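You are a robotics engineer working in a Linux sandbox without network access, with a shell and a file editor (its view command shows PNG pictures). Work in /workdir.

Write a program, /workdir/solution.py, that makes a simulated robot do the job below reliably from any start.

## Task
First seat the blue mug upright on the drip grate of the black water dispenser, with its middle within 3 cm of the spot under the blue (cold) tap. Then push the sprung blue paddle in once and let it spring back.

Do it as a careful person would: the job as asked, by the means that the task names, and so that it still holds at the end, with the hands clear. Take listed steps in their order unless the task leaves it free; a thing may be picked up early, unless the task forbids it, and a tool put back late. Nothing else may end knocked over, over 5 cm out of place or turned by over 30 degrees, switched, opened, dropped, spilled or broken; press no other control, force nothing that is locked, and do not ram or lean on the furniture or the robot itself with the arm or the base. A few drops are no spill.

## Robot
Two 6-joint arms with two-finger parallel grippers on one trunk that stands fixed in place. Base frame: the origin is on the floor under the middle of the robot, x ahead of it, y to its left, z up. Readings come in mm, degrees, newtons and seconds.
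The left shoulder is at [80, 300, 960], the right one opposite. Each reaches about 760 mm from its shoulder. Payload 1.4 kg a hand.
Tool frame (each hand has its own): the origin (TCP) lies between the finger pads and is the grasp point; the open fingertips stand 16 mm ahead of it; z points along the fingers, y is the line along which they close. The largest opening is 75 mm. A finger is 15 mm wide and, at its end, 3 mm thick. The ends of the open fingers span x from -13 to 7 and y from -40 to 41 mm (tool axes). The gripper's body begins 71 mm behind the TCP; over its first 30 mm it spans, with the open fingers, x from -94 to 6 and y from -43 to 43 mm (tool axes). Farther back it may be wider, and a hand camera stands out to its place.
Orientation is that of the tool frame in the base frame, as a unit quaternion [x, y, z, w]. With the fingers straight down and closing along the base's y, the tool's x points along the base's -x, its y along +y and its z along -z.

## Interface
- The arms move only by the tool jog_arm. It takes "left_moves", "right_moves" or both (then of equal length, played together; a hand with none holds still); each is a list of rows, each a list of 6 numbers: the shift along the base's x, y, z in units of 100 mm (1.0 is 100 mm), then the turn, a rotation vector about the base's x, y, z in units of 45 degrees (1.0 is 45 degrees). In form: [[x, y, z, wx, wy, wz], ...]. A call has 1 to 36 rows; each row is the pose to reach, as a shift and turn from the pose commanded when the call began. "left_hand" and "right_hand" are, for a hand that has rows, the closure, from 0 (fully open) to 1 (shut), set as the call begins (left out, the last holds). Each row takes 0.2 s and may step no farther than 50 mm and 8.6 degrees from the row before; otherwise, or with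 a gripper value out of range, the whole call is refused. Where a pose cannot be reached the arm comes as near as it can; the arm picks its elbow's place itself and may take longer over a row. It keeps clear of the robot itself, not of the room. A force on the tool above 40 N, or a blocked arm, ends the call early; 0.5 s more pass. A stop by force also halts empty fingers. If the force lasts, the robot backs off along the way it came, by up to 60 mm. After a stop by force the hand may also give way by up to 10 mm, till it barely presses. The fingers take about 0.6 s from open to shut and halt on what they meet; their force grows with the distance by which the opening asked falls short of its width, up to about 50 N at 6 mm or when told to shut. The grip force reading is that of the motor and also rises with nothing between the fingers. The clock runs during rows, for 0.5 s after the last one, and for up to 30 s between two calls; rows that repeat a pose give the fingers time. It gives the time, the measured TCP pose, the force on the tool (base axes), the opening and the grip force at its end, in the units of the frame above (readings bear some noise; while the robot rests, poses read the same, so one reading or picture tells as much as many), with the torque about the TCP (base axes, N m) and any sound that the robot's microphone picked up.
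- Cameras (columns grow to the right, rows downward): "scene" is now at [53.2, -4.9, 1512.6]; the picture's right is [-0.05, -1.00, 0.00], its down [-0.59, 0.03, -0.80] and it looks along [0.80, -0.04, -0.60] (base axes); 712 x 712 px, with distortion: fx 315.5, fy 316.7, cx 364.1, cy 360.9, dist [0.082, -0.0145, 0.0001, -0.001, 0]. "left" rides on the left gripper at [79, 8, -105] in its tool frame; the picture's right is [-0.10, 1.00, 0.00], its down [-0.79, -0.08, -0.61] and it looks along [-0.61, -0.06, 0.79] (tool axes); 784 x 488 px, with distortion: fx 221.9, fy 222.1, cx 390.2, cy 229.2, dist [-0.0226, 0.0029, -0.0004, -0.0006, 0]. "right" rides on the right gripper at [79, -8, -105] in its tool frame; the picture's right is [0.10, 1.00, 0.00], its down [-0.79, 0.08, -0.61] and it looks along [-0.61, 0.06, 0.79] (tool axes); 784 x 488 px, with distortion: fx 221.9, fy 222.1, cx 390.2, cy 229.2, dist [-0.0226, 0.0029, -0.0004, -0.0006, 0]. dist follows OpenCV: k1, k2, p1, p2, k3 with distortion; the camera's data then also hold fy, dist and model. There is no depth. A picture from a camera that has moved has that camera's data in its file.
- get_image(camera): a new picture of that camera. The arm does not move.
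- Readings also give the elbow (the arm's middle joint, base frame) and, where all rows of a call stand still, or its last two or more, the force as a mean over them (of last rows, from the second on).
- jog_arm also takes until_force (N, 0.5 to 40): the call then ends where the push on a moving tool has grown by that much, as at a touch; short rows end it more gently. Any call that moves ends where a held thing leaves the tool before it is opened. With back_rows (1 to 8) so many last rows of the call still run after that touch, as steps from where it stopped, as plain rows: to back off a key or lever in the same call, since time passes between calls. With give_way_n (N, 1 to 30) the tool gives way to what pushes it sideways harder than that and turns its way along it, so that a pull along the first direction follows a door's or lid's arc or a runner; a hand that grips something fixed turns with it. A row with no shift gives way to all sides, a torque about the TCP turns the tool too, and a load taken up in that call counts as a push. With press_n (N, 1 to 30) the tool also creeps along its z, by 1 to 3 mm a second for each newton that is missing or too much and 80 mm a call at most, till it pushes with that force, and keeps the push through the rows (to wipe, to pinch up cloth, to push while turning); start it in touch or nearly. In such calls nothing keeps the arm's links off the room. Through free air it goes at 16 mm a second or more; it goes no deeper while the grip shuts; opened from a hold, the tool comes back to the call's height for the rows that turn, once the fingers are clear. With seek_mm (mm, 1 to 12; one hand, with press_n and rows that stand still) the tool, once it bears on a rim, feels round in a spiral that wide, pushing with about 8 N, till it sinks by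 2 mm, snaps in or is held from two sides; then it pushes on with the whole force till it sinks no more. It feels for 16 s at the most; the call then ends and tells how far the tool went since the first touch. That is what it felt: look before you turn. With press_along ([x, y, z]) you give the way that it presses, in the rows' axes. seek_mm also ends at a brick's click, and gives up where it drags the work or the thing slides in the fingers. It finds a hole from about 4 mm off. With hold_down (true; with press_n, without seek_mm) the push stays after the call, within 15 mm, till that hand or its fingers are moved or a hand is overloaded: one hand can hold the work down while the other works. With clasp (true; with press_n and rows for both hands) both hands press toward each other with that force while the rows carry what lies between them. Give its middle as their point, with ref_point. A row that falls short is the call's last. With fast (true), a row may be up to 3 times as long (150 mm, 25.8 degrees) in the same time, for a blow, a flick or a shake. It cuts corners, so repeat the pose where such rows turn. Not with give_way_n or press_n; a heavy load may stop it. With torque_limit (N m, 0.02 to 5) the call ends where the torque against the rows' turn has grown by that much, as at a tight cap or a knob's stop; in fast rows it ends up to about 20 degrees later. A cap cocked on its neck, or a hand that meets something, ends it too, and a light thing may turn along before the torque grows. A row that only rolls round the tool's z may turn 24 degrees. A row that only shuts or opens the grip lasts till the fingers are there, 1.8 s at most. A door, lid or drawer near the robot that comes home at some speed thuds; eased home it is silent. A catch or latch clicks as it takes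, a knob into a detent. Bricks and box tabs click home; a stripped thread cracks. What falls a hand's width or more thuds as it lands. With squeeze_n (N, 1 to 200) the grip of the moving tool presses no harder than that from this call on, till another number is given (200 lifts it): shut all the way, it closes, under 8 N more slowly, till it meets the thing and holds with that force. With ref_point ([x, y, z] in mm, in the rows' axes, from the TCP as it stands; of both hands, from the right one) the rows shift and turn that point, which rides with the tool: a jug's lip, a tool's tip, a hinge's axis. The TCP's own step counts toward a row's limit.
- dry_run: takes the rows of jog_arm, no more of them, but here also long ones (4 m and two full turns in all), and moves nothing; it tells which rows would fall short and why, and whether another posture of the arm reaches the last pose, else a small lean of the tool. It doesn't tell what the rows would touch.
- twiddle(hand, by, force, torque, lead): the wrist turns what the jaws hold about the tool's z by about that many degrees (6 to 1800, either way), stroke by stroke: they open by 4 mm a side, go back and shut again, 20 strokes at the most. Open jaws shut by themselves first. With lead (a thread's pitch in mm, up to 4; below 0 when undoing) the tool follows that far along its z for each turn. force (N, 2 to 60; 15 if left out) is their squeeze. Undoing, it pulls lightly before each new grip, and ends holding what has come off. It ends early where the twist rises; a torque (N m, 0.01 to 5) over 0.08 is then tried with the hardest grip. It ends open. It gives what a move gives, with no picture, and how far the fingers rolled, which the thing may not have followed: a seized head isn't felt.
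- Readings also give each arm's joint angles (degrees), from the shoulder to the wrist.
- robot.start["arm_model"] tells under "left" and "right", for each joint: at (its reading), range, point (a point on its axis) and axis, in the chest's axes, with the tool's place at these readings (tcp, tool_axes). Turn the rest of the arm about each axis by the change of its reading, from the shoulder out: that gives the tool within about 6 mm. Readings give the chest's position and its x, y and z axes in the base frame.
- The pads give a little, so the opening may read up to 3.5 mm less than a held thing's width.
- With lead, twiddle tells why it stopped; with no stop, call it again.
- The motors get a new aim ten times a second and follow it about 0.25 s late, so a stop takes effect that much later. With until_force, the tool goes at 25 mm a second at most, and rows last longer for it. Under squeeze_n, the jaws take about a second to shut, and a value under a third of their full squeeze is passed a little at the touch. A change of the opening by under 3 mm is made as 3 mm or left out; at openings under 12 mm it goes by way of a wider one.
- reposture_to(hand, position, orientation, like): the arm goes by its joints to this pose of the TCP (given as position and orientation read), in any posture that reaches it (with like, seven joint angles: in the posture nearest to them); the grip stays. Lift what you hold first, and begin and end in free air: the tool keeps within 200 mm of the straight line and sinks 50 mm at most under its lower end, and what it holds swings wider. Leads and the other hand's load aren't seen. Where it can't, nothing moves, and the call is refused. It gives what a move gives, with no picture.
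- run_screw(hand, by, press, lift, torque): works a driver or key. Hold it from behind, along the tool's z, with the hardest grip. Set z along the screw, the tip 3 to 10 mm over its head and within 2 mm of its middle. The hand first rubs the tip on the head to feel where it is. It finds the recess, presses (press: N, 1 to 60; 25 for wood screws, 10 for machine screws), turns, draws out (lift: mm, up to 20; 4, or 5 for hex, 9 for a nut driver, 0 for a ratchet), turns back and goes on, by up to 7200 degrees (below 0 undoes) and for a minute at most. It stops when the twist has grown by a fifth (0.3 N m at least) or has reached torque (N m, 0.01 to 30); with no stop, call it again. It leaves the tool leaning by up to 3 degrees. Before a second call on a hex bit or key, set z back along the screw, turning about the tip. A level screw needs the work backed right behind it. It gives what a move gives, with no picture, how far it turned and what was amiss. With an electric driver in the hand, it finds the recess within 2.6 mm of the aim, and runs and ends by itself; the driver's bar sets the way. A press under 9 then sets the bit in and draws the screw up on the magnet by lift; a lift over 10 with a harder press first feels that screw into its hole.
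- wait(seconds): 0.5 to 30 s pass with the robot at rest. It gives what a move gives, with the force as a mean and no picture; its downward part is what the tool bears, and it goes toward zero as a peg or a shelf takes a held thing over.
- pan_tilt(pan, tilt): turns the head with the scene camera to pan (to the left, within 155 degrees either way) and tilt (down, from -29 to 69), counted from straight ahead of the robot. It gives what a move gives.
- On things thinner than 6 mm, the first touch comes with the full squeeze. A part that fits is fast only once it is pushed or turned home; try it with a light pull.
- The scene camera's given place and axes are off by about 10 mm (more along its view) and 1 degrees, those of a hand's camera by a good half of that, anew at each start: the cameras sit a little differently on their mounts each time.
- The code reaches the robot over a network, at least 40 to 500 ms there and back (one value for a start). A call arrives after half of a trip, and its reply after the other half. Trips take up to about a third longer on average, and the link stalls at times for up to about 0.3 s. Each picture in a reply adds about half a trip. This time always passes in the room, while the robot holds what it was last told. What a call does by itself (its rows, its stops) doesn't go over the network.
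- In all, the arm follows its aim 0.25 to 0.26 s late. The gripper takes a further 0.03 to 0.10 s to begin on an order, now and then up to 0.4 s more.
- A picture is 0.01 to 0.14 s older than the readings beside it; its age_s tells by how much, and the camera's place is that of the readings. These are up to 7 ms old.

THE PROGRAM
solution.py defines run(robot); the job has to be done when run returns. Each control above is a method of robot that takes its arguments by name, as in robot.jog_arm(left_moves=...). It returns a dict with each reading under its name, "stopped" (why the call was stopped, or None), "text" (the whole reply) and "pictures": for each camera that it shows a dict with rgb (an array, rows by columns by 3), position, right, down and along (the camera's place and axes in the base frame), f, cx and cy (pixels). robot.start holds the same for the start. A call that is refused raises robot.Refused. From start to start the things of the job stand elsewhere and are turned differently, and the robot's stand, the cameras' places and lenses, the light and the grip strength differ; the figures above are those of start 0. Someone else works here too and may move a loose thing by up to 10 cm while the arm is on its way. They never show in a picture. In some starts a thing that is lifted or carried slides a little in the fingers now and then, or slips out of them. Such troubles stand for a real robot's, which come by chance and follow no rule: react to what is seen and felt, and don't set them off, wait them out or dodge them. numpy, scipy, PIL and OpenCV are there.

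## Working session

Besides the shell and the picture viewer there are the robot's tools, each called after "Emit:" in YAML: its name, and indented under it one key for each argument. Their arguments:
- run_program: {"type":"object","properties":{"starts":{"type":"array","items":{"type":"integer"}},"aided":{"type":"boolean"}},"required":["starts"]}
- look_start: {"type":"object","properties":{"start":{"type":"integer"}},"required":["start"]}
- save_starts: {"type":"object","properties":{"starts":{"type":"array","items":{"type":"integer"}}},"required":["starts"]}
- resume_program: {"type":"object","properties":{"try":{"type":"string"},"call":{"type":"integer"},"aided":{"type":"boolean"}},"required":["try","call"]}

Start 0 reads:
t: 0.0
left_position: [399.4, 300.1, 885.8]
left_orientation: [0.0, 1.0, -0.004, 0.005]
left_wrist_force: [0.4, 0.8, 0.2]
left_moment: [-0.01, -0.03, -0.01]
left_gripper_width: 75.0
left_finger_force: 0.0
left_joint angles: [-0.3, 26.6, 0.0, 93.1, 59.7, 89.5, -0.3]
left_elbow: [198.0, 300.8, 1196.1]
right_position: [397.6, -303.1, 884.1]
right_orientation: [0.001, 1.0, -0.003, 0.002]
right_wrist_force: [0.4, -1.0, -0.3]
right_moment: [0.02, 0.02, 0.0]
right_gripper_width: 75.0
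right_finger_force: 0.0
right_joint angles: [-0.3, 26.8, 0.0, 93.3, 59.7, 90.3, -0.3]
right_elbow: [199.0, -301.2, 1196.0]
chest position: [0.0, 0.1, 960.1]
chest axes: [[1.0, 0.0, 0.0], [0.0, 1.0, 0.0], [0.0, 0.0, 1.0]]
head pan, tilt: [-2.8, 36.5]
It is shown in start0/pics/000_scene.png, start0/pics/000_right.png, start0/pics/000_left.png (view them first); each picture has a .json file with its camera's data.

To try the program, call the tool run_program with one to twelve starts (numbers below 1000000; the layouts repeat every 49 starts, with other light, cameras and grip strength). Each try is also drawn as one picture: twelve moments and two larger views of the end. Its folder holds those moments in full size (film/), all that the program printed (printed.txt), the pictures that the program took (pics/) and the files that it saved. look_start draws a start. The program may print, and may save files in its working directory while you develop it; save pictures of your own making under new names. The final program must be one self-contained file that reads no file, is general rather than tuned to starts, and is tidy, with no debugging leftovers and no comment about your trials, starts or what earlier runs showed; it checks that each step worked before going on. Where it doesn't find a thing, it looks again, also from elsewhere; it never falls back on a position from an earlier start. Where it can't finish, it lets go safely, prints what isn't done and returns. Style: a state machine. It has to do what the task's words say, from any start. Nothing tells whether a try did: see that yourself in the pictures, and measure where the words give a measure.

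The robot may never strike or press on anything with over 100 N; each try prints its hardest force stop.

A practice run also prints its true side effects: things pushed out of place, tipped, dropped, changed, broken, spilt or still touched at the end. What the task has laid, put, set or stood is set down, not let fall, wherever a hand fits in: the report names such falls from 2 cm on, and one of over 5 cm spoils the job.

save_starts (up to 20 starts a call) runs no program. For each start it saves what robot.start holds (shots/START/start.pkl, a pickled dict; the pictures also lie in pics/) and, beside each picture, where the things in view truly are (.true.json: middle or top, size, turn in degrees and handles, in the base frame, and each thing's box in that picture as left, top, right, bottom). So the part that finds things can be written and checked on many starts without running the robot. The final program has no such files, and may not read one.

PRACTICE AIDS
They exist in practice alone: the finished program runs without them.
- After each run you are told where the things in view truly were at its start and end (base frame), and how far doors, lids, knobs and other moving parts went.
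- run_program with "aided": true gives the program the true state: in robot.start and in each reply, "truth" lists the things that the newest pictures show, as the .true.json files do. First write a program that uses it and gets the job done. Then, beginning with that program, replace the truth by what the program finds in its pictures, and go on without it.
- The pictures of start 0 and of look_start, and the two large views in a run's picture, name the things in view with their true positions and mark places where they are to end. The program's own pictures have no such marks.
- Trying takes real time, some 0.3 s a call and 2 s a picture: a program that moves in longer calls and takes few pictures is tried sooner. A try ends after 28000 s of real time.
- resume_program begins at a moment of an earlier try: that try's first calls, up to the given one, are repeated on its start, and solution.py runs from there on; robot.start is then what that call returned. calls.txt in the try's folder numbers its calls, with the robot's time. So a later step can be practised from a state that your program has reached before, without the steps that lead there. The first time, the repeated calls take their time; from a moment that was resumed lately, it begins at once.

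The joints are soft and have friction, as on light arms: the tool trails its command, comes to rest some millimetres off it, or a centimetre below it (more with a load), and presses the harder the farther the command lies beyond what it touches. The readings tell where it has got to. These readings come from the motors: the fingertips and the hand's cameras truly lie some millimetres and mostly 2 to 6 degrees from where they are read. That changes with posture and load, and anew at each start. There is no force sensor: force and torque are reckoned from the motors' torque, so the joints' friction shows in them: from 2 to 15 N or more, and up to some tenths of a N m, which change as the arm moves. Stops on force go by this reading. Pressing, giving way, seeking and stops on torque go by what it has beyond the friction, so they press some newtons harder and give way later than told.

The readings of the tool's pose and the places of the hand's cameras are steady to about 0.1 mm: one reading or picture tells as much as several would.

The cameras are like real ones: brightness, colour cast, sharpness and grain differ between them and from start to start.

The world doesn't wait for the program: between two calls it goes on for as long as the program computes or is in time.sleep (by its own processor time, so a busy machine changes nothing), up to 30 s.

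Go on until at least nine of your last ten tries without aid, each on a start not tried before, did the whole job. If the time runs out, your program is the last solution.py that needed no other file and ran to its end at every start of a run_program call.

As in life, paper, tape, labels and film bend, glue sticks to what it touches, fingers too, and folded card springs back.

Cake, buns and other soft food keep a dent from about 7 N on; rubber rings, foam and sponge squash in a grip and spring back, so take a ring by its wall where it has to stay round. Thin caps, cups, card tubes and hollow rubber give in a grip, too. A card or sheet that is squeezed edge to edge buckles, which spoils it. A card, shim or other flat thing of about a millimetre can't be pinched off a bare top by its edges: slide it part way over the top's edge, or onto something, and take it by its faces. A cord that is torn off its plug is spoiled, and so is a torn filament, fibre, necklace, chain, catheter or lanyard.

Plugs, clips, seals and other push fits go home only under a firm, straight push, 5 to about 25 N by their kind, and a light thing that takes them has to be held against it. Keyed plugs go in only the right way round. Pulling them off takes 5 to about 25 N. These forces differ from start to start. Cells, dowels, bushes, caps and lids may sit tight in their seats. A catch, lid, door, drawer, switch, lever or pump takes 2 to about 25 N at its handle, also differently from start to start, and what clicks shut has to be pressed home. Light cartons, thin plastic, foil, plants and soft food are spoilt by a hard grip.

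```bash
cd /workdir; ls -laR . | head -50; cat start0/pics/*.json; nproc; python3 -c "import cv2,scipy,numpy;print(cv2.__version__,scipy.__version__,numpy.__version__)"; pip list 2>/dev/null
```

```text
.:
total 16
drwxr-xr-x  4 agent agent 4096 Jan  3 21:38 .
drwxr-xr-x 22 root  root  4096 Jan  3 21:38 ..
drwxr-xr-x  2 agent agent 4096 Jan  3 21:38 pics
drwxr-xr-x  3 agent agent 4096 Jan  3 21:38 start0

./pics:
total 8
drwxr-xr-x 2 agent agent 4096 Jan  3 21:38 .
drwxr-xr-x 4 agent agent 4096 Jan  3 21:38 ..

./start0:
total 12
drwxr-xr-x 3 agent agent 4096 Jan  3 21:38 .
drwxr-xr-x 4 agent agent 4096 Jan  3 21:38 ..
drwxr-xr-x 2 agent agent 4096 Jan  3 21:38 pics

./start0/pics:
total 1732
drwxr-xr-x 2 agent agent   4096 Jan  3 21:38 .
drwxr-xr-x 3 agent agent   4096 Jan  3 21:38 ..
-rw-r--r-- 1 agent agent    275 Jan  1  1970 000_left.json
-rw-r--r-- 1 agent agent 552110 Jan  1  1970 000_left.png
-rw-r--r-- 1 agent agent    277 Jan  1  1970 000_right.json
-rw-r--r-- 1 agent agent 431659 Jan  1  1970 000_right.png
-rw-r--r-- 1 agent agent    272 Jan  1  1970 000_scene.json
-rw-r--r-- 1 agent agent 761990 Jan  1  1970 000_scene.png
{"position": [318.0, 308.7, 989.2], "right": [0.0988, 0.9951, -0.0089], "down": [0.781, -0.072, 0.6203], "along": [0.6166, -0.0682, -0.7844], "f": 221.9, "cx": 390.2, "cy": 229.2, "fy": 222.1, "dist": [-0.0226, 0.0029, -0.0004, -0.0006, 0], "model": "radial", "age_s": 0.042}{"position": [318.2, -310.5, 987.7], "right": [-0.0955, 0.9954, -0.0069], "down": [0.7857, 0.0796, 0.6135], "along": [0.6112, 0.0532, -0.7897], "f": 221.9, "cx": 390.2, "cy": 229.2, "fy": 222.1, "dist": [-0.0226, 0.0029, -0.0004, -0.0006, 0], "model": "radial", "age_s": 0.025}{"position": [53.2, -4.9, 1512.6], "right": [-0.0488, -0.9988, 0.0], "down": [-0.5944, 0.0291, -0.8036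], "along": [0.8027, -0.0392, -0.5951], "f": 315.5, "cx": 364.1, "cy": 360.9, "fy": 316.7, "dist": [0.082, -0.0145, 0.0001, -0.001, 0], "model": "radial", "age_s": 0.034}2
4.12.0 1.16.1 2.3.5
```

View /workdir/start0/pics/000_scene.png

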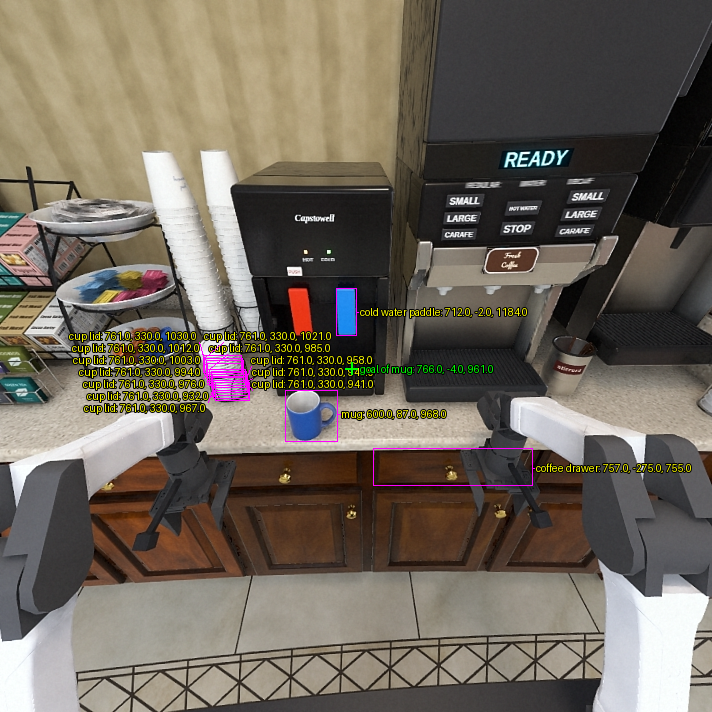

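View /workdir/start0/pics/000_right.png

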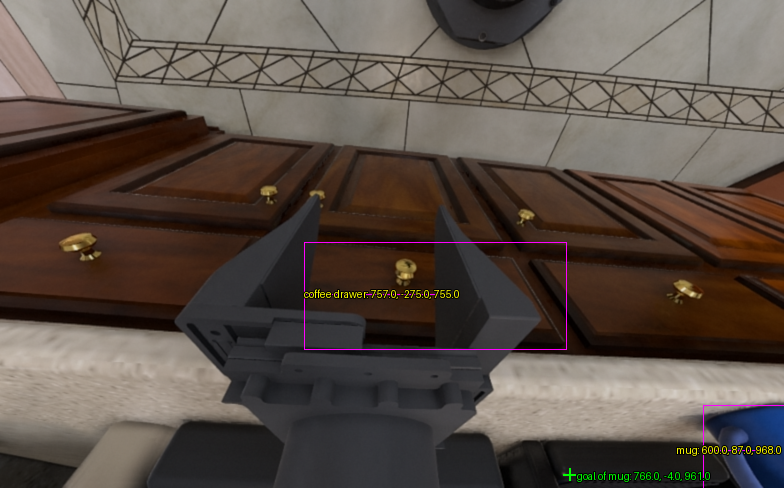

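View /workdir/start0/pics/000_left.png

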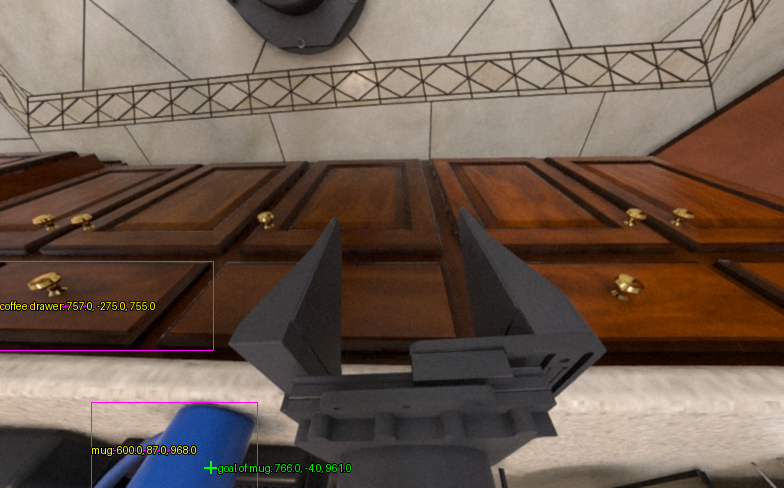

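Emit:
save_starts:
  starts: [0,1,2,3,4,5,6,7,8,9,10,11,12,13,14,15,16,17,18,19]

```text
shots/0: start.pkl, pics/000_scene.true.json, pics/000_right.true.json, pics/000_left.true.json
shots/1: start.pkl, pics/000_scene.true.json, pics/000_right.true.json, pics/000_left.true.json
shots/2: start.pkl, pics/000_scene.true.json, pics/000_right.true.json, pics/000_left.true.json
shots/3: start.pkl, pics/000_scene.true.json, pics/000_right.true.json, pics/000_left.true.json
shots/4: start.pkl, pics/000_scene.true.json, pics/000_right.true.json, pics/000_left.true.json
shots/5: start.pkl, pics/000_scene.true.json, pics/000_right.true.json, pics/000_left.true.json
shots/6: start.pkl, pics/000_scene.true.json, pics/000_right.true.json, pics/000_left.true.json
shots/7: start.pkl, pics/000_scene.true.json, pics/000_right.true.json, pics/000_left.true.json
shots/8: start.pkl, pics/000_scene.true.json, pics/000_right.true.json, pics/000_left.true.json
shots/9: start.pkl, pics/000_scene.true.json, pics/000_right.true.json, pics/000_left.true.json
shots/10: start.pkl, pics/000_scene.true.json, pics/000_right.true.json, pics/000_left.true.json
shots/11: start.pkl, pics/000_scene.true.json, pics/000_right.true.json, pics/000_left.true.json
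shots/12: start.pkl, pics/000_scene.true.json, pics/000_right.true.json, pics/000_left.true.json
shots/13: start.pkl, pics/000_scene.true.json, pics/000_right.true.json, pics/000_left.true.json
shots/14: start.pkl, pics/000_scene.true.json, pics/000_right.true.json, pics/000_left.true.json
shots/15: start.pkl, pics/000_scene.true.json, pics/000_right.true.json, pics/000_left.true.json
shots/16: start.pkl, pics/000_scene.true.json, pics/000_right.true.json, pics/000_left.true.json
shots/17: start.pkl, pics/000_scene.true.json, pics/000_right.true.json, pics/000_left.true.json
shots/18: start.pkl, pics/000_scene.true.json, pics/000_right.true.json, pics/000_left.true.json
shots/19: start.pkl, pics/000_scene.true.json, pics/000_right.true.json, pics/000_left.true.json
```

Emit:
look_start:
  start: 1

```text
t: 0.0
left_position: [395.2, 303.0, 888.3]
left_orientation: [-0.001, 1.0, 0.003, -0.003]
left_wrist_force: [0.0, -0.1, 0.7]
left_moment: [-0.02, 0.02, 0.02]
left_gripper_width: 74.9
left_finger_force: 0.1
left_joint angles: [-0.3, 26.5, 0.0, 92.9, 60.9, 90.3, -0.3]
left_elbow: [198.1, 301.0, 1195.9]
right_position: [395.4, -299.7, 883.9]
right_orientation: [-0.004, 1.0, -0.002, -0.004]
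right_wrist_force: [-0.2, -0.2, -0.5]
right_moment: [-0.02, 0.0, 0.0]
right_gripper_width: 74.9
right_finger_force: 0.2
right_joint angles: [0.2, 26.8, 0.0, 93.4, 60.1, 90.2, -0.2]
right_elbow: [199.1, -299.7, 1196.2]
chest position: [0.1, -0.1, 960.1]
chest axes: [[1.0, 0.0, 0.0], [0.0, 1.0, 0.0], [0.0, 0.0, 1.0]]
head pan, tilt: [4.2, 47.1]
pictures: runs/002_start1/pics/000_scene.png, runs/002_start1/pics/000_right.png, runs/002_start1/pics/000_left.png
```

```bash
cd /workdir; cat shots/0/pics/000_scene.true.json; echo; ls shots/0/pics; python3 -c "
import pickle
d=pickle.load(open('shots/0/start.pkl','rb'))
for k,v in d.items():
    if k=='pictures':
        for c,p in v.items(): print(c,{a:(b if a!='rgb' else b.shape) for a,b in p.items()})
    else: print(k,':',v)
"
python3 -c "
from PIL import Image
for g in range(2):
  im=Image.new('RGB',(712*3,712*2))
  for i in range(6):
    im.paste(Image.open(f'shots/{g*6+i+1}/pics/000_scene.png'),((i%3)*712,(i//3)*712))
  im.save(f'pics/m{g}.png')
"
```

```text
{"time_s": 0.0, "things": [{"name": "mug", "centre": [600.0, 87.0, 968.0], "size": [116.0, 78.0, 95.0], "yaw": -92.0, "tilt": 0, "foot_top_z": [921.0, 1016.0], "handles": [[598.0, 34.0, 976.0]], "box": [285, 390, 337, 441]}, {"name": "cold water drip grate", "top": [766.0, -4.0, 961.0], "size": [90.0, 100.0], "yaw": -92.0}, {"name": "cold water paddle", "centre": [712.0, -2.0, 1184.0], "handles": [[707.0, -2.0, 1146.0]], "moves": "turns", "axis": [-0.04, -1.0, 0.0], "pivot": [714.0, -2.0, 1243.0], "now": -0.0, "shut_open": [0.0, 9.0], "box": [336, 288, 356, 335]}, {"name": "cup lid", "centre": [761.0, 330.0, 932.0], "size": [92.0, 92.0, 12.0], "yaw": 95.0, "tilt": 0, "foot_top_z": [926.0, 938.0], "box": [215, 382, 249, 400]}, {"name": "cup lid", "centre": [761.0, 330.0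, 941.0], "size": [92.0, 92.0, 12.0], "yaw": 20.0, "tilt": 0, "foot_top_z": [935.0, 947.0], "box": [213, 382, 248, 398]}, {"name": "cup lid", "centre": [761.0, 330.0, 949.0], "size": [92.0, 92.0, 12.0], "yaw": 132.0, "tilt": 0, "foot_top_z": [943.0, 955.0], "box": [212, 380, 248, 395]}, {"name": "cup lid", "centre": [761.0, 330.0, 958.0], "size": [92.0, 92.0, 12.0], "yaw": 78.0, "tilt": 0, "foot_top_z": [952.0, 964.0], "box": [212, 376, 247, 392]}, {"name": "cup lid", "centre": [761.0, 330.0, 967.0], "size": [92.0, 92.0, 12.0], "yaw": 164.0, "tilt": 0, "foot_top_z": [961.0, 973.0], "box": [212, 374, 247, 390]}, {"name": "cup lid", "centre": [761.0, 330.0, 976.0], "size": [92.0, 92.0, 12.0], "yaw": -162.0, "tilt": 0, "foot_top_z": [970.0, 982.0], "box": [211, 371, 246, 387]}, {"name": "cup lid", "centre": [761.0, 330.0, 985.0], "size": [92.0, 92.0, 12.0], "yaw": -62.0, "tilt": 0, "foot_top_z": [979.0, 991.0], "box": [209, 369, 245, 385]}, {"name": "cup lid", "centre": [761.0, 330.0, 994.0], "size": [92.0, 92.0, 12.0], "yaw": -161.0, "tilt": 0, "foot_top_z": [988.0, 1000.0], "box": [207, 369, 243, 382]}, {"name": "cup lid", "centre": [761.0, 330.0, 1003.0], "size": [92.0, 92.0, 12.0], "yaw": -136.0, "tilt": 0, "foot_top_z": [997.0, 1009.0], "box": [207, 363, 243, 380]}, {"name": "coffee drawer", "centre": [757.0, -275.0, 755.0], "handles": [[550.0, -267.0, 774.0]], "moves": "slides", "axis": [-1.0, 0.04, 0.0], "now": 0.0, "shut_open": [0.0, 360.0], "box": [373, 448, 532, 485]}, {"name": "cup lid", "centre": [761.0, 330.0, 1012.0], "size": [92.0, 92.0, 12.0], "yaw": 125.0, "tilt": 0, "foot_top_z": [1006.0, 1018.0], "box": [206, 360, 243, 377]}, {"name": "cup lid", "centre": [761.0, 330.0, 1021.0], "size": [92.0, 92.0, 12.0], "yaw": -132.0, "tilt": 0, "foot_top_z": [1015.0,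 1027.0], "box": [204, 358, 242, 374]}, {"name": "cup lid", "centre": [761.0, 330.0, 1030.0], "size": [92.0, 92.0, 12.0], "yaw": 97.0, "tilt": 0, "foot_top_z": [1024.0, 1036.0], "box": [203, 355, 241, 372]}]}
000_left.json
000_left.png
000_left.true.json
000_right.json
000_right.png
000_right.true.json
000_scene.json
000_scene.png
000_scene.true.json
stopped : None
text : t: 0.0
left_position: [399.4, 300.1, 885.8]
left_orientation: [0.0, 1.0, -0.004, 0.005]
left_wrist_force: [0.4, 0.8, 0.2]
left_moment: [-0.01, -0.03, -0.01]
left_gripper_width: 75.0
left_finger_force: 0.0
left_joint angles: [-0.3, 26.6, 0.0, 93.1, 59.7, 89.5, -0.3]
left_elbow: [198.0, 300.8, 1196.1]
right_position: [397.6, -303.1, 884.1]
right_orientation: [0.001, 1.0, -0.003, 0.002]
right_wrist_force: [0.4, -1.0, -0.3]
right_moment: [0.02, 0.02, 0.0]
right_gripper_width: 75.0
right_finger_force: 0.0
right_joint angles: [-0.3, 26.8, 0.0, 93.3, 59.7, 90.3, -0.3]
right_elbow: [199.0, -301.2, 1196.0]
chest position: [0.0, 0.1, 960.1]
chest axes: [[1.0, 0.0, 0.0], [0.0, 1.0, 0.0], [0.0, 0.0, 1.0]]
head pan, tilt: [-2.8, 36.5]
t : 0.0
left_position : [399.4, 300.1, 885.8]
left_orientation : [0.0, 1.0, -0.004, 0.005]
left_wrist_force : [0.4, 0.8, 0.2]
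left_moment : [-0.01, -0.03, -0.01]
left_gripper_width : 75.0
left_finger_force : 0.0
left_joint angles : [-0.3, 26.6, 0.0, 93.1, 59.7, 89.5, -0.3]
left_elbow : [198.0, 300.8, 1196.1]
right_position : [397.6, -303.1, 884.1]
right_orientation : [0.001, 1.0, -0.003, 0.002]
right_wrist_force : [0.4, -1.0, -0.3]
right_moment : [0.02, 0.02, 0.0]
right_gripper_width : 75.0
right_finger_force : 0.0
right_joint angles : [-0.3, 26.8, 0.0, 93.3, 59.7, 90.3, -0.3]
right_elbow : [199.0, -301.2, 1196.0]
chest position : [0.0, 0.1, 960.1]
chest axes : [[1.0, 0.0, 0.0], [0.0, 1.0, 0.0], [0.0, 0.0, 1.0]]
head pan, tilt : [-2.8, 36.5]
scene {'position': array([  53.2,   -4.9, 1512.6]), 'right': array([-0.0488, -0.9988,  0.    ]), 'down': array([-0.5944,  0.0291, -0.8036]), 'along': array([ 0.8027, -0.0392, -0.5951]), 'f': 315.5, 'cx': 364.1, 'cy': 360.9, 'fy': 316.7, 'dist': array([ 0.082 , -0.0145,  0.0001, -0.001 ,  0.    ]), 'model': 'radial', 'age_s': 0.034, 'rgb': (712, 712, 3)}
right {'position': array([ 318.2, -310.5,  987.7]), 'right': array([-0.0955,  0.9954, -0.0069]), 'down': array([0.7857, 0.0796, 0.6135]), 'along': array([ 0.6112,  0.0532, -0.7897]), 'f': 221.9, 'cx': 390.2, 'cy': 229.2, 'fy': 222.1, 'dist': array([-0.0226,  0.0029, -0.0004, -0.0006,  0.    ]), 'model': 'radial', 'age_s': 0.025, 'rgb': (488, 784, 3)}
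left {'position': array([318. , 308.7, 989.2]), 'right': array([ 0.0988,  0.9951, -0.0089]), 'down': array([ 0.781 , -0.072 ,  0.6203]), 'along': array([ 0.6166, -0.0682, -0.7844]), 'f': 221.9, 'cx': 390.2, 'cy': 229.2, 'fy': 222.1, 'dist': array([-0.0226,  0.0029, -0.0004, -0.0006,  0.    ]), 'model': 'radial', 'age_s': 0.042, 'rgb': (488, 784, 3)}
arm_model : {'left': {'at': [-0.25, 26.64, 0.0, 93.13, 59.67, 89.48, -0.25], 'range': [[-148.0, 173.0], [-88.0, 118.0], [0.0, 0.0], [2.0, 175.0], [-88.0, 88.0], [2.0, 178.0], [-118.0, 118.0]], 'point': [[60.0, 300.0, -40.9], [80.0, 300.1, 0.0], [80.0, 300.1, 0.0], [198.4, 300.6, 236.0], [440.8, 301.7, 166.4], [481.0, 301.9, 92.8], [441.9, 301.4, 57.1]], 'axis': [[0.0, 0.0, -1.0], [-0.0044, 1.0, 0.0], [0.0, 0.0, 0.0], [-0.0044, 1.0, 0.0], [-0.0044, 1.0, 0.0], [0.9999, 0.0044, 0.0098], [-0.0099, 0.009, 0.9999]], 'slides': [False, False, False, False, False, False, False], 'tcp': [399.2, 300.2, -74.3], 'tool_axes': [[-1.0, 0.0, -0.0099], [0.0001, 1.0, -0.009], [0.0099, -0.009, -0.9999]]}, 'right': {'at': [-0.33, 26.77, 0.0, 93.33, 59.74, 90.33, -0.28], 'range': [[-148.0, 173.0], [-88.0, 118.0], [0.0, 0.0], [2.0, 175.0], [-88.0, 88.0], [2.0, 178.0], [-118.0, 118.0]], 'point': [[60.0, -300.0, -40.9], [80.0, -300.1, 0.0], [80.0, -300.1, 0.0], [198.9, -300.8, 235.7], [440.9, -302.2, 164.8], [480.7, -302.4, 90.9], [441.3, -302.4, 55.5]], 'axis': [[0.0, 0.0, 1.0], [0.0057, 1.0, 0.0], [0.0, 0.0, 0.0], [0.0057, 1.0, 0.0], [0.0057, 1.0, 0.0], [-1.0, 0.0057, -0.0029], [0.0029, -0.0058, -1.0]], 'slides': [False, False, False, False, False, False, False], 'tcp': [397.6, -303.1, -75.7], 'tool_axes': [[-1.0, 0.0009, -0.0029], [0.0009, 1.0, -0.0058], [0.0029, -0.0058, -1.0]]}}
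```

View /workdir/pics/m0.png

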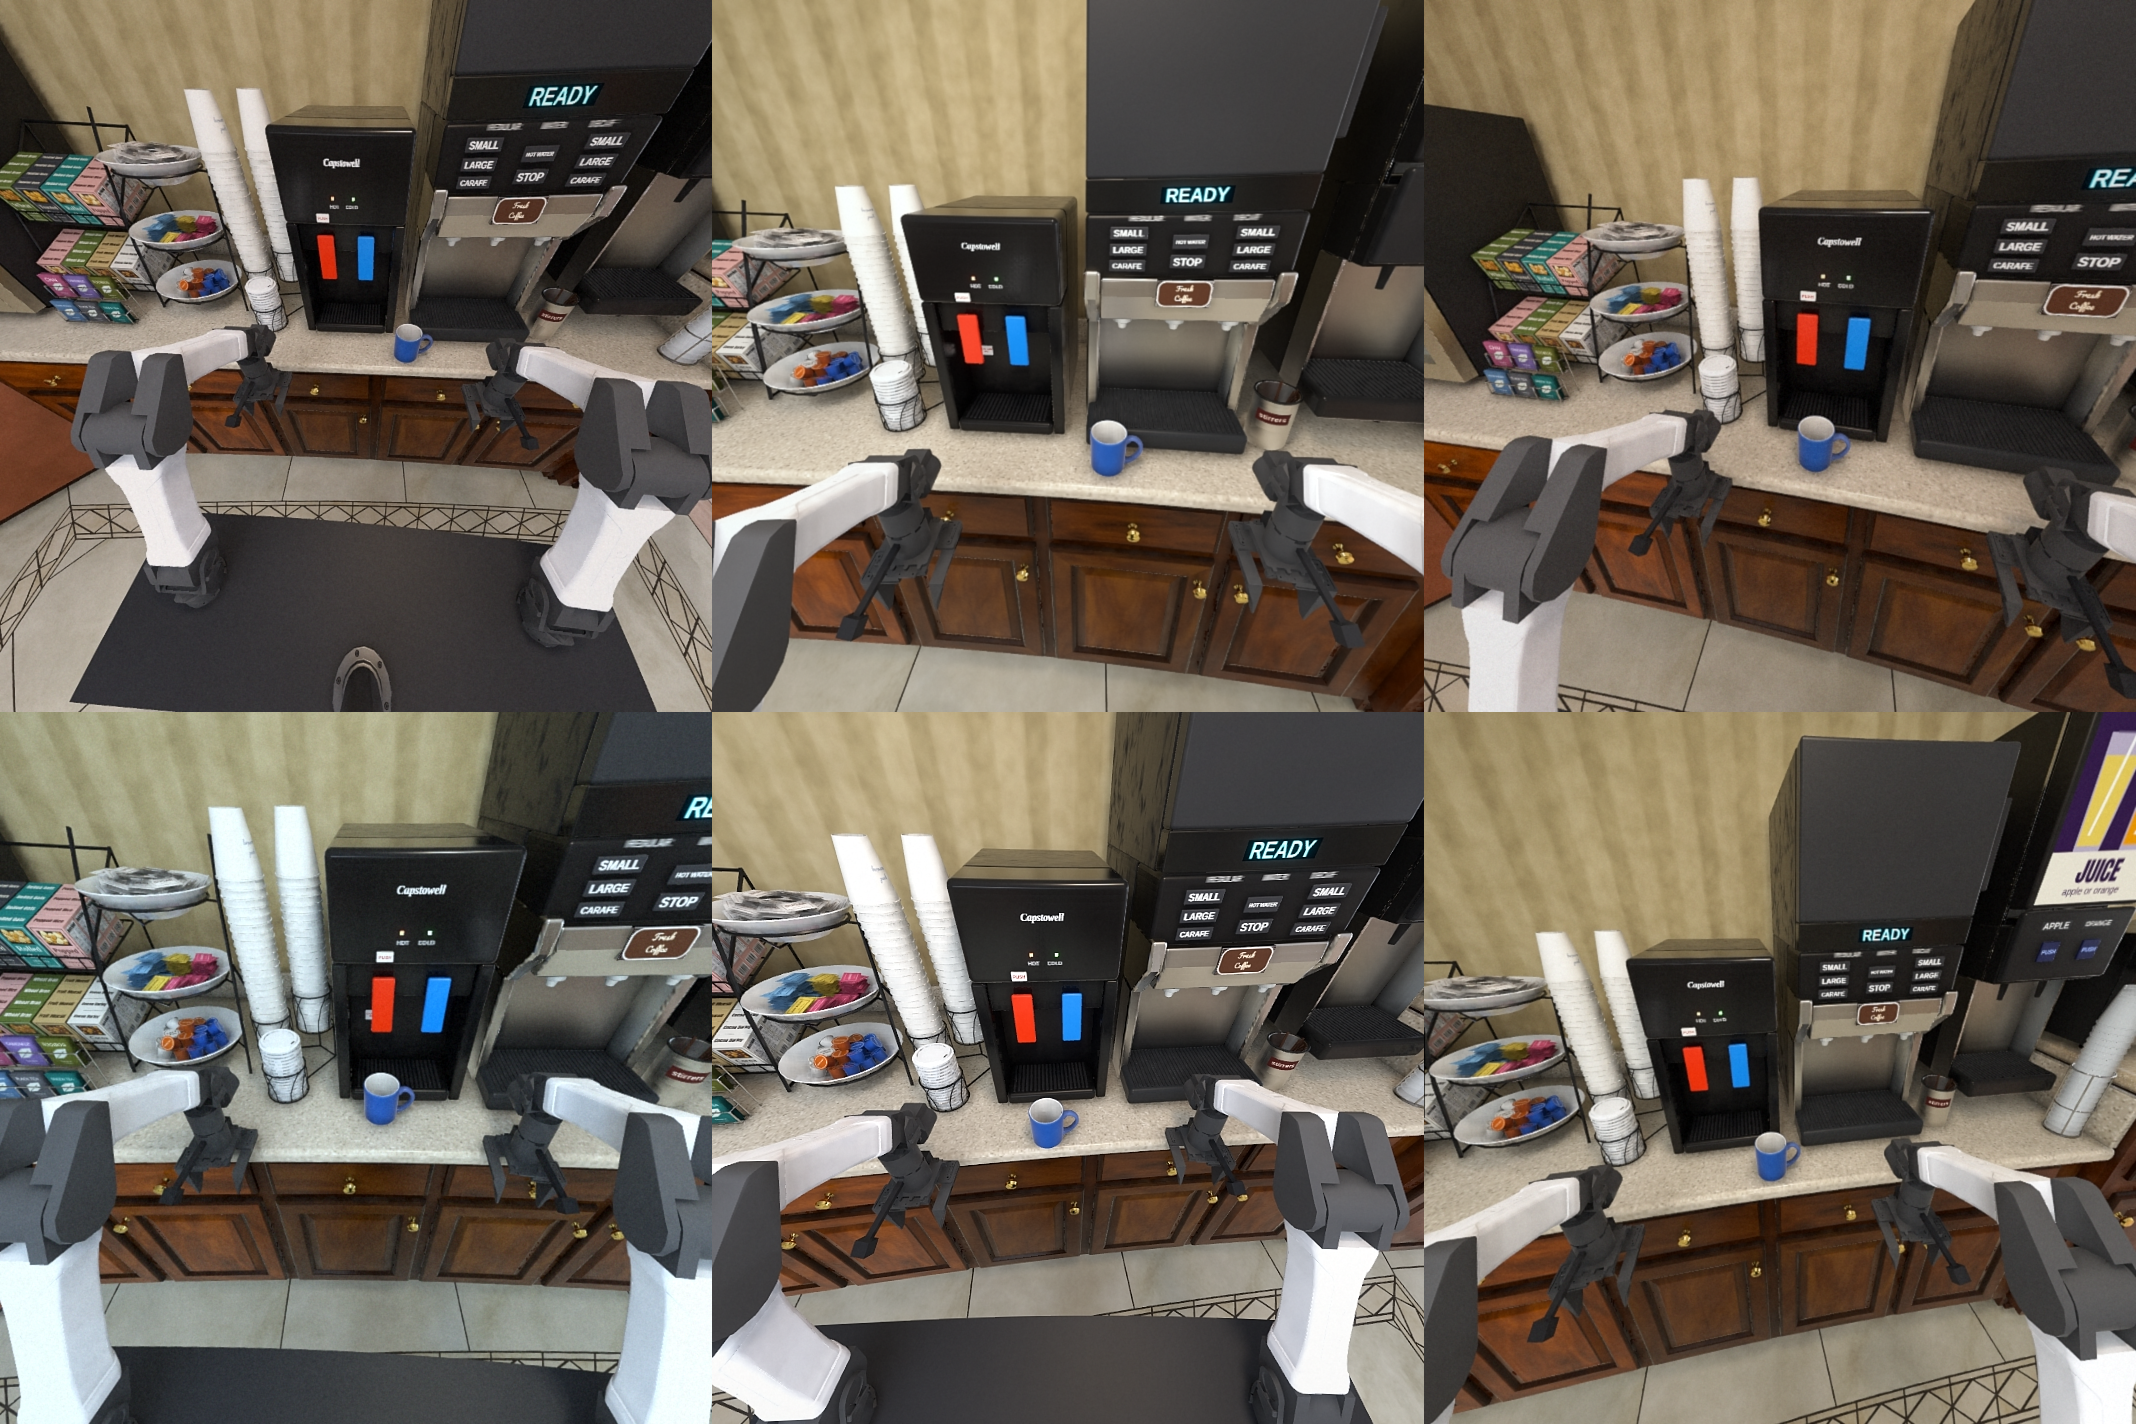

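```bash
cd /workdir; cat > tab.py <<'E'
import json,pickle,sys,glob,numpy as np
for s in sorted(int(p.split('/')[1]) for p in glob.glob('shots/*')):
    T={t['name']:t for t in json.load(open(f'shots/{s}/pics/000_scene.true.json'))['things']}
    d=pickle.load(open(f'shots/{s}/start.pkl','rb')); c=d['pictures']['scene']
    m=T['mug'];g=T['cold water drip grate'];p=T['cold water paddle']
    a=np.radians(g['yaw']+90);R=np.array([[np.cos(a),np.sin(a),0],[-np.sin(a),np.cos(a),0],[0,0,1]])
    print(s,'mug',m['centre'],m['size'],m['yaw'],m['foot_top_z'],'grate',g['top'],g['yaw'],'mugrel',np.round(R@(np.array(m['centre'])-g['top'])),'pad',np.round(R@(np.array(p['handles'][0])-g['top'])),p['shut_open'],'cam',c['position'],c['f'],c['rgb'].shape[:2],d['head pan, tilt'],d['chest position'][2],d['pictures']['left']['f'],d['pictures']['left']['rgb'].shape[:2])
E
python3 tab.py
```

```text
0 mug [600.0, 87.0, 968.0] [116.0, 78.0, 95.0] -92.0 [921.0, 1016.0] grate [766.0, -4.0, 961.0] -92.0 mugrel [-169.   85.    7.] pad [-59.  -0. 185.] [0.0, 9.0] cam [  53.2   -4.9 1512.6] 315.5 (712, 712) [-2.8, 36.5] 960.1 221.9 (488, 784)
1 mug [618.0, -105.0, 966.0] [116.0, 78.0, 95.0] -89.0 [919.0, 1014.0] grate [765.0, 50.0, 959.0] -89.0 mugrel [-150. -152.    7.] pad [-59.   0. 185.] [0.0, 9.0] cam [  43.6    6.6 1495. ] 251.1 (712, 712) [4.2, 47.1] 960.1 221.9 (488, 784)
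2 mug [660.0, -58.0, 965.0] [116.0, 78.0, 95.0] -94.0 [917.0, 1012.0] grate [817.0, 156.0, 957.0] -94.0 mugrel [-142. -224.    8.] pad [-59.  -0. 185.] [0.0, 9.0] cam [5.7900e+01 1.0000e+00 1.5253e+03] 354.7 (712, 712) [0.6, 29.3] 960.0 221.9 (488, 784)
3 mug [595.0, 60.0, 976.0] [116.0, 78.0, 95.0] -89.0 [929.0, 1024.0] grate [731.0, 14.0, 969.0] -89.0 mugrel [-135.   48.    7.] pad [-59.   0. 185.] [0.0, 9.0] cam [  54.6   22.9 1523.1] 325.0 (712, 712) [12.8, 30.5] 960.0 221.9 (488, 784)
4 mug [581.0, -44.0, 964.0] [116.0, 78.0, 95.0] -88.0 [916.0, 1011.0] grate [682.0, -123.0, 956.0] -88.0 mugrel [-98.  82.   8.] pad [-59.   0. 185.] [0.0, 9.0] cam [  49.4    3.7 1504.6] 326.2 (712, 712) [2.2, 41.2] 959.9 221.9 (488, 784)
5 mug [492.0, 36.0, 964.0] [116.0, 78.0, 95.0] -85.0 [916.0, 1011.0] grate [667.0, 1.0, 956.0] -85.0 mugrel [-171.   50.    8.] pad [-59.   0. 185.] [0.0, 9.0] cam [ 5.2600e+01 -1.4000e+00  1.5026e+03] 296.2 (712, 712) [-0.8, 40.9] 960.0 221.9 (488, 784)
6 mug [630.0, -44.0, 969.0] [116.0, 78.0, 95.0] -88.0 [922.0, 1017.0] grate [781.0, 42.0, 962.0] -88.0 mugrel [-154.  -81.    7.] pad [-59.  -1. 185.] [0.0, 9.0] cam [  57.   -13.  1525.1] 300.3 (712, 712) [-7.2, 29.5] 959.9 221.9 (488, 784)
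7 mug [613.0, -510.0, 977.0] [116.0, 78.0, 95.0] -84.0 [930.0, 1025.0] grate [722.0, -89.0, 970.0] -84.0 mugrel [-152. -407.    7.] pad [-59.  -1. 185.] [0.0, 9.0] cam [  42.7  -34.3 1503.9] 355.4 (712, 712) [-21.2, 41.6] 960.0 221.9 (488, 784)
8 mug [476.0, -254.0, 972.0] [116.0, 78.0, 95.0] -88.0 [925.0, 1020.0] grate [601.0, 136.0, 965.0] -88.0 mugrel [-139. -385.    7.] pad [-59.   0. 185.] [0.0, 9.0] cam [  53.5  -15.5 1516. ] 326.0 (712, 712) [-8.8, 34.5] 959.9 221.9 (488, 784)
9 mug [607.0, -8.0, 963.0] [116.0, 78.0, 95.0] -86.0 [916.0, 1011.0] grate [779.0, 78.0, 956.0] -86.0 mugrel [-178.  -74.    7.] pad [-59.  -1. 185.] [0.0, 9.0] cam [  50.5  -12.6 1508.2] 306.9 (712, 712) [-7.5, 39.1] 960.1 221.9 (488, 784)
10 mug [581.0, -163.0, 981.0] [116.0, 78.0, 95.0] -84.0 [934.0, 1029.0] grate [730.0, -39.0, 974.0] -84.0 mugrel [-161. -108.    7.] pad [-59.   0. 185.] [0.0, 9.0] cam [  53.9  -22.8 1520.9] 340.3 (712, 712) [-12.9, 31.8] 959.9 221.9 (488, 784)
11 mug [538.0, -132.0, 963.0] [116.0, 78.0, 95.0] -88.0 [916.0, 1011.0] grate [692.0, 189.0, 956.0] -88.0 mugrel [-165. -315.    7.] pad [-59.   0. 185.] [0.0, 9.0] cam [  56.3    9.6 1521.6] 301.1 (712, 712) [5.3, 31.4] 959.8 221.9 (488, 784)
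12 mug [567.0, -163.0, 974.0] [116.0, 78.0, 95.0] -93.0 [926.0, 1021.0] grate [717.0, 208.0, 966.0] -93.0 mugrel [-130. -378.    8.] pad [-59.   1. 185.] [0.0, 9.0] cam [  57.4    2.1 1523.7] 257.1 (712, 712) [1.2, 30.2] 960.0 221.9 (488, 784)
13 mug [504.0, -119.0, 963.0] [116.0, 78.0, 95.0] -95.0 [916.0, 1011.0] grate [686.0, -21.0, 956.0] -95.0 mugrel [-173. -113.    7.] pad [-59.   1. 185.] [0.0, 9.0] cam [  47.1   -1.6 1500.3] 339.0 (712, 712) [-1.0, 43.8] 960.2 221.9 (488, 784)
14 mug [561.0, 140.0, 982.0] [116.0, 78.0, 95.0] -91.0 [935.0, 1030.0] grate [685.0, -8.0, 975.0] -91.0 mugrel [-127.  146.    7.] pad [-59.  -0. 185.] [0.0, 9.0] cam [  53.3    6.7 1513.1] 311.4 (712, 712) [3.8, 36.2] 960.0 221.9 (488, 784)
15 mug [530.0, 156.0, 969.0] [116.0, 78.0, 95.0] -86.0 [921.0, 1016.0] grate [713.0, 95.0, 961.0] -86.0 mugrel [-178.   74.    8.] pad [-59.   0. 185.] [0.0, 9.0] cam [  54.     4.9 1514.4] 325.9 (712, 712) [2.8, 35.4] 959.8 221.9 (488, 784)
16 mug [523.0, -77.0, 966.0] [116.0, 78.0, 95.0] -90.0 [919.0, 1014.0] grate [641.0, -22.0, 959.0] -90.0 mugrel [-118.  -55.    7.] pad [-59.   0. 185.] [0.0, 9.0] cam [  44.8   -2.1 1496.5] 287.8 (712, 712) [-1.3, 46.2] 960.1 221.9 (488, 784)
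17 mug [515.0, 20.0, 966.0] [116.0, 78.0, 95.0] -84.0 [919.0, 1014.0] grate [667.0, 2.0, 959.0] -84.0 mugrel [-149.   34.    7.] pad [-59.  -1. 185.] [0.0, 9.0] cam [  50.3  -18.6 1509.8] 347.2 (712, 712) [-10.9, 38.1] 959.9 221.9 (488, 784)
18 mug [548.0, -212.0, 972.0] [116.0, 78.0, 95.0] -91.0 [925.0, 1020.0] grate [696.0, -71.0, 965.0] -91.0 mugrel [-146. -144.    7.] pad [-59.  -0. 185.] [0.0, 9.0] cam [  50.   -14.7 1507.7] 330.8 (712, 712) [-8.7, 39.4] 959.9 221.9 (488, 784)
19 mug [664.0, -13.0, 981.0] [116.0, 78.0, 95.0] -48.0 [934.0, 1029.0] grate [661.0, 260.0, 974.0] -48.0 mugrel [-180. -205.    7.] pad [-59.   0. 185.] [0.0, 9.0] cam [  54.7    0.  1515.8] 317.7 (712, 712) [0.0, 34.7] 960.1 221.9 (488, 784)
```

```bash
cd /workdir; python3 -c "
from PIL import Image
im=Image.new('RGB',(1600,1200))
a=Image.open('shots/4/pics/000_scene.png').crop((310,130,510,430)).resize((800,1200),Image.LANCZOS)
b=Image.open('shots/2/pics/000_scene.png').crop((190,190,450,490)).resize((800,923),Image.LANCZOS)
im.paste(a,(0,0));im.paste(b,(800,0))
im=im.point(lambda v:255*(v/255)**0.55)
im.save('pics/z.png')"
```

```text
(no output)
```

View /workdir/pics/z.png

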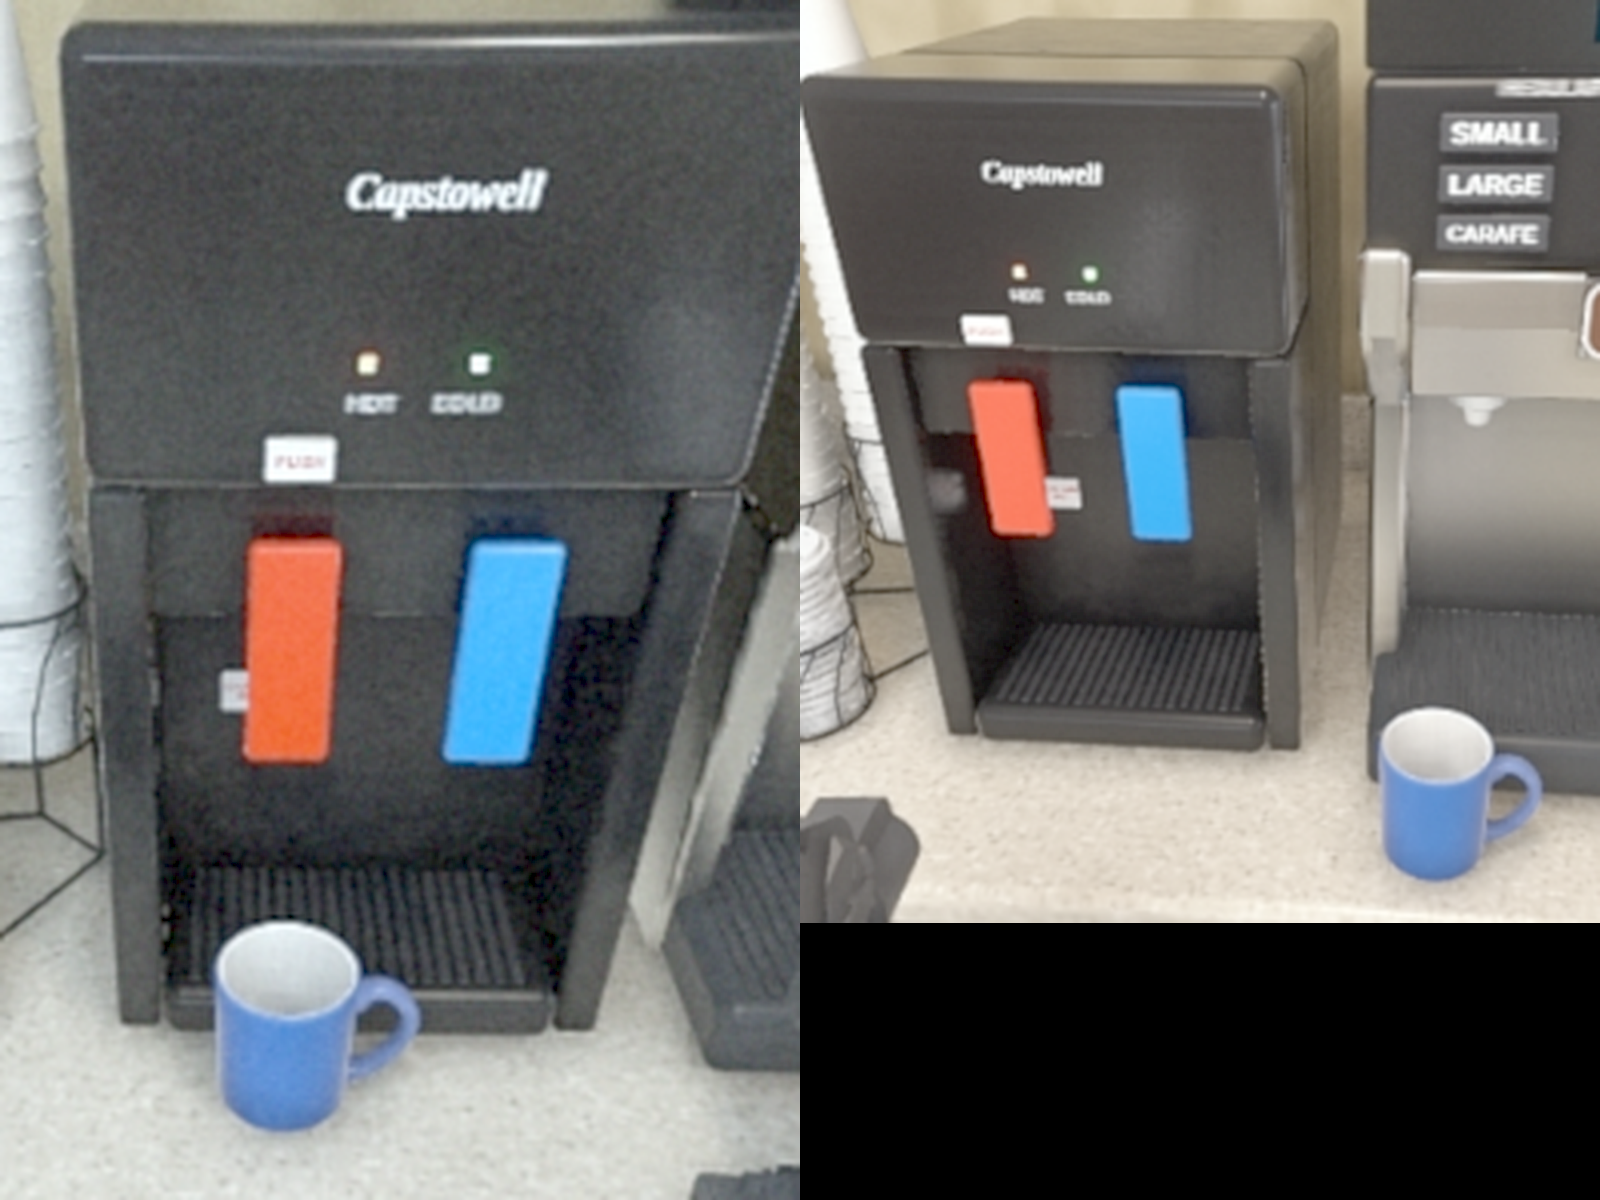

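```bash
cd /workdir; mkdir -p dev; cat > dev/util.py <<'E'
import json,pickle,glob,numpy as np,cv2
from PIL import Image
def load(s):
    d=pickle.load(open(f'/workdir/shots/{s}/start.pkl','rb'))
    T={t['name']:t for t in json.load(open(f'/workdir/shots/{s}/pics/000_scene.true.json'))['things']}
    return d,T
def loadpic(p):
    c=json.load(open(p.replace('.png','.json')))
    for k in('position','right','down','along','dist'): c[k]=np.array(c[k],float)
    c['rgb']=np.array(Image.open(p).convert('RGB'));return c
def proj(c,P):
    P=np.atleast_2d(P)-c['position']
    z=P@c['along'];x=P@c['right']/z;y=P@c['down']/z
    k1,k2,p1,p2,k3=c['dist'];r=x*x+y*y;g=1+k1*r+k2*r*r+k3*r**3
    return np.c_[c['cx']+c['f']*(x*g+2*p1*x*y+p2*(r+2*x*x)),c['cy']+c['fy']*(y*g+p1*(r+2*y*y)+2*p2*x*y)]
def ray(c,uv):
    K=np.array([[c['f'],0,c['cx']],[0,c['fy'],c['cy']],[0,0,1]])
    n=cv2.undistortPoints(np.array(uv,float).reshape(-1,1,2),K,np.array(c['dist'],float)).reshape(-1,2)
    d=n[:,:1]*c['right']+n[:,1:]*c['down']+c['along'];return d/np.linalg.norm(d,axis=1)[:,None]
def Rz(a):
    a=np.radians(a);return np.array([[np.cos(a),-np.sin(a),0],[np.sin(a),np.cos(a),0],[0,0,1]])
def sheet(ims,n,path):
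    h=max(i.shape[0] for i in ims);w=max(i.shape[1] for i in ims)
    S=np.zeros((h*((len(ims)+n-1)//n),w*n,3),np.uint8)
    for k,i in enumerate(ims): S[k//n*h:k//n*h+i.shape[0],k%n*w:k%n*w+i.shape[1]]=i
    Image.fromarray(S).save(path)
E
cat > dev/p1.py <<'E'
from util import *
ims=[]
for s in [0,2,7,8,12,19]:
    d,T=load(s);c=d['pictures']['scene'];m=T['mug']
    u=proj(c,[m['centre'],m['handles'][0]])
    ph=proj(c,T['cold water paddle']['centre'])[0];b=T['cold water paddle']['box']
    print(s,ph,(b[0]+b[2])/2,(b[1]+b[3])/2,u[0],m['box'])
    x0,y0=(u[0]-45).astype(int)
    im=cv2.resize(c['rgb'][y0:y0+90,x0:x0+90],None,fx=5,fy=5,interpolation=cv2.INTER_CUBIC)
    for p in u: cv2.circle(im,tuple(((p-[x0,y0]+.5)*5).astype(int)),4,(255,0,0),-1)
    ims.append(im)
sheet(ims,3,'../pics/z.png')
sheet([cv2.resize(load(s)[0]['pictures']['scene']['rgb'],(600,600)) for s in (7,8,19)],3,'../pics/z2.png')
E
cd dev; python3 p1.py
```

```text
0 [348.78037974 305.01827507] 346.0 311.5 [314.65790216 409.18631261] [285, 390, 337, 441]
2 [295.01607586 339.94138616] 305.5 340.5 [392.98738678 447.72442412] [378, 421, 431, 477]
7 [271.64843658 267.97871293] 269.0 260.5 [460.97496948 330.6559865 ] [434, 303, 479, 352]
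8 [234.2831416  364.79483503] 236.5 364.0 [446.52016791 453.30110837] [422, 427, 479, 489]
12 [290.42648716 354.08276251] 288.0 351.5 [427.97085812 441.63287424] [404, 417, 450, 464]
19 [252.85168441 331.12498605] 261.0 331.0 [369.20595208 397.97105432] [355, 377, 394, 425]
```

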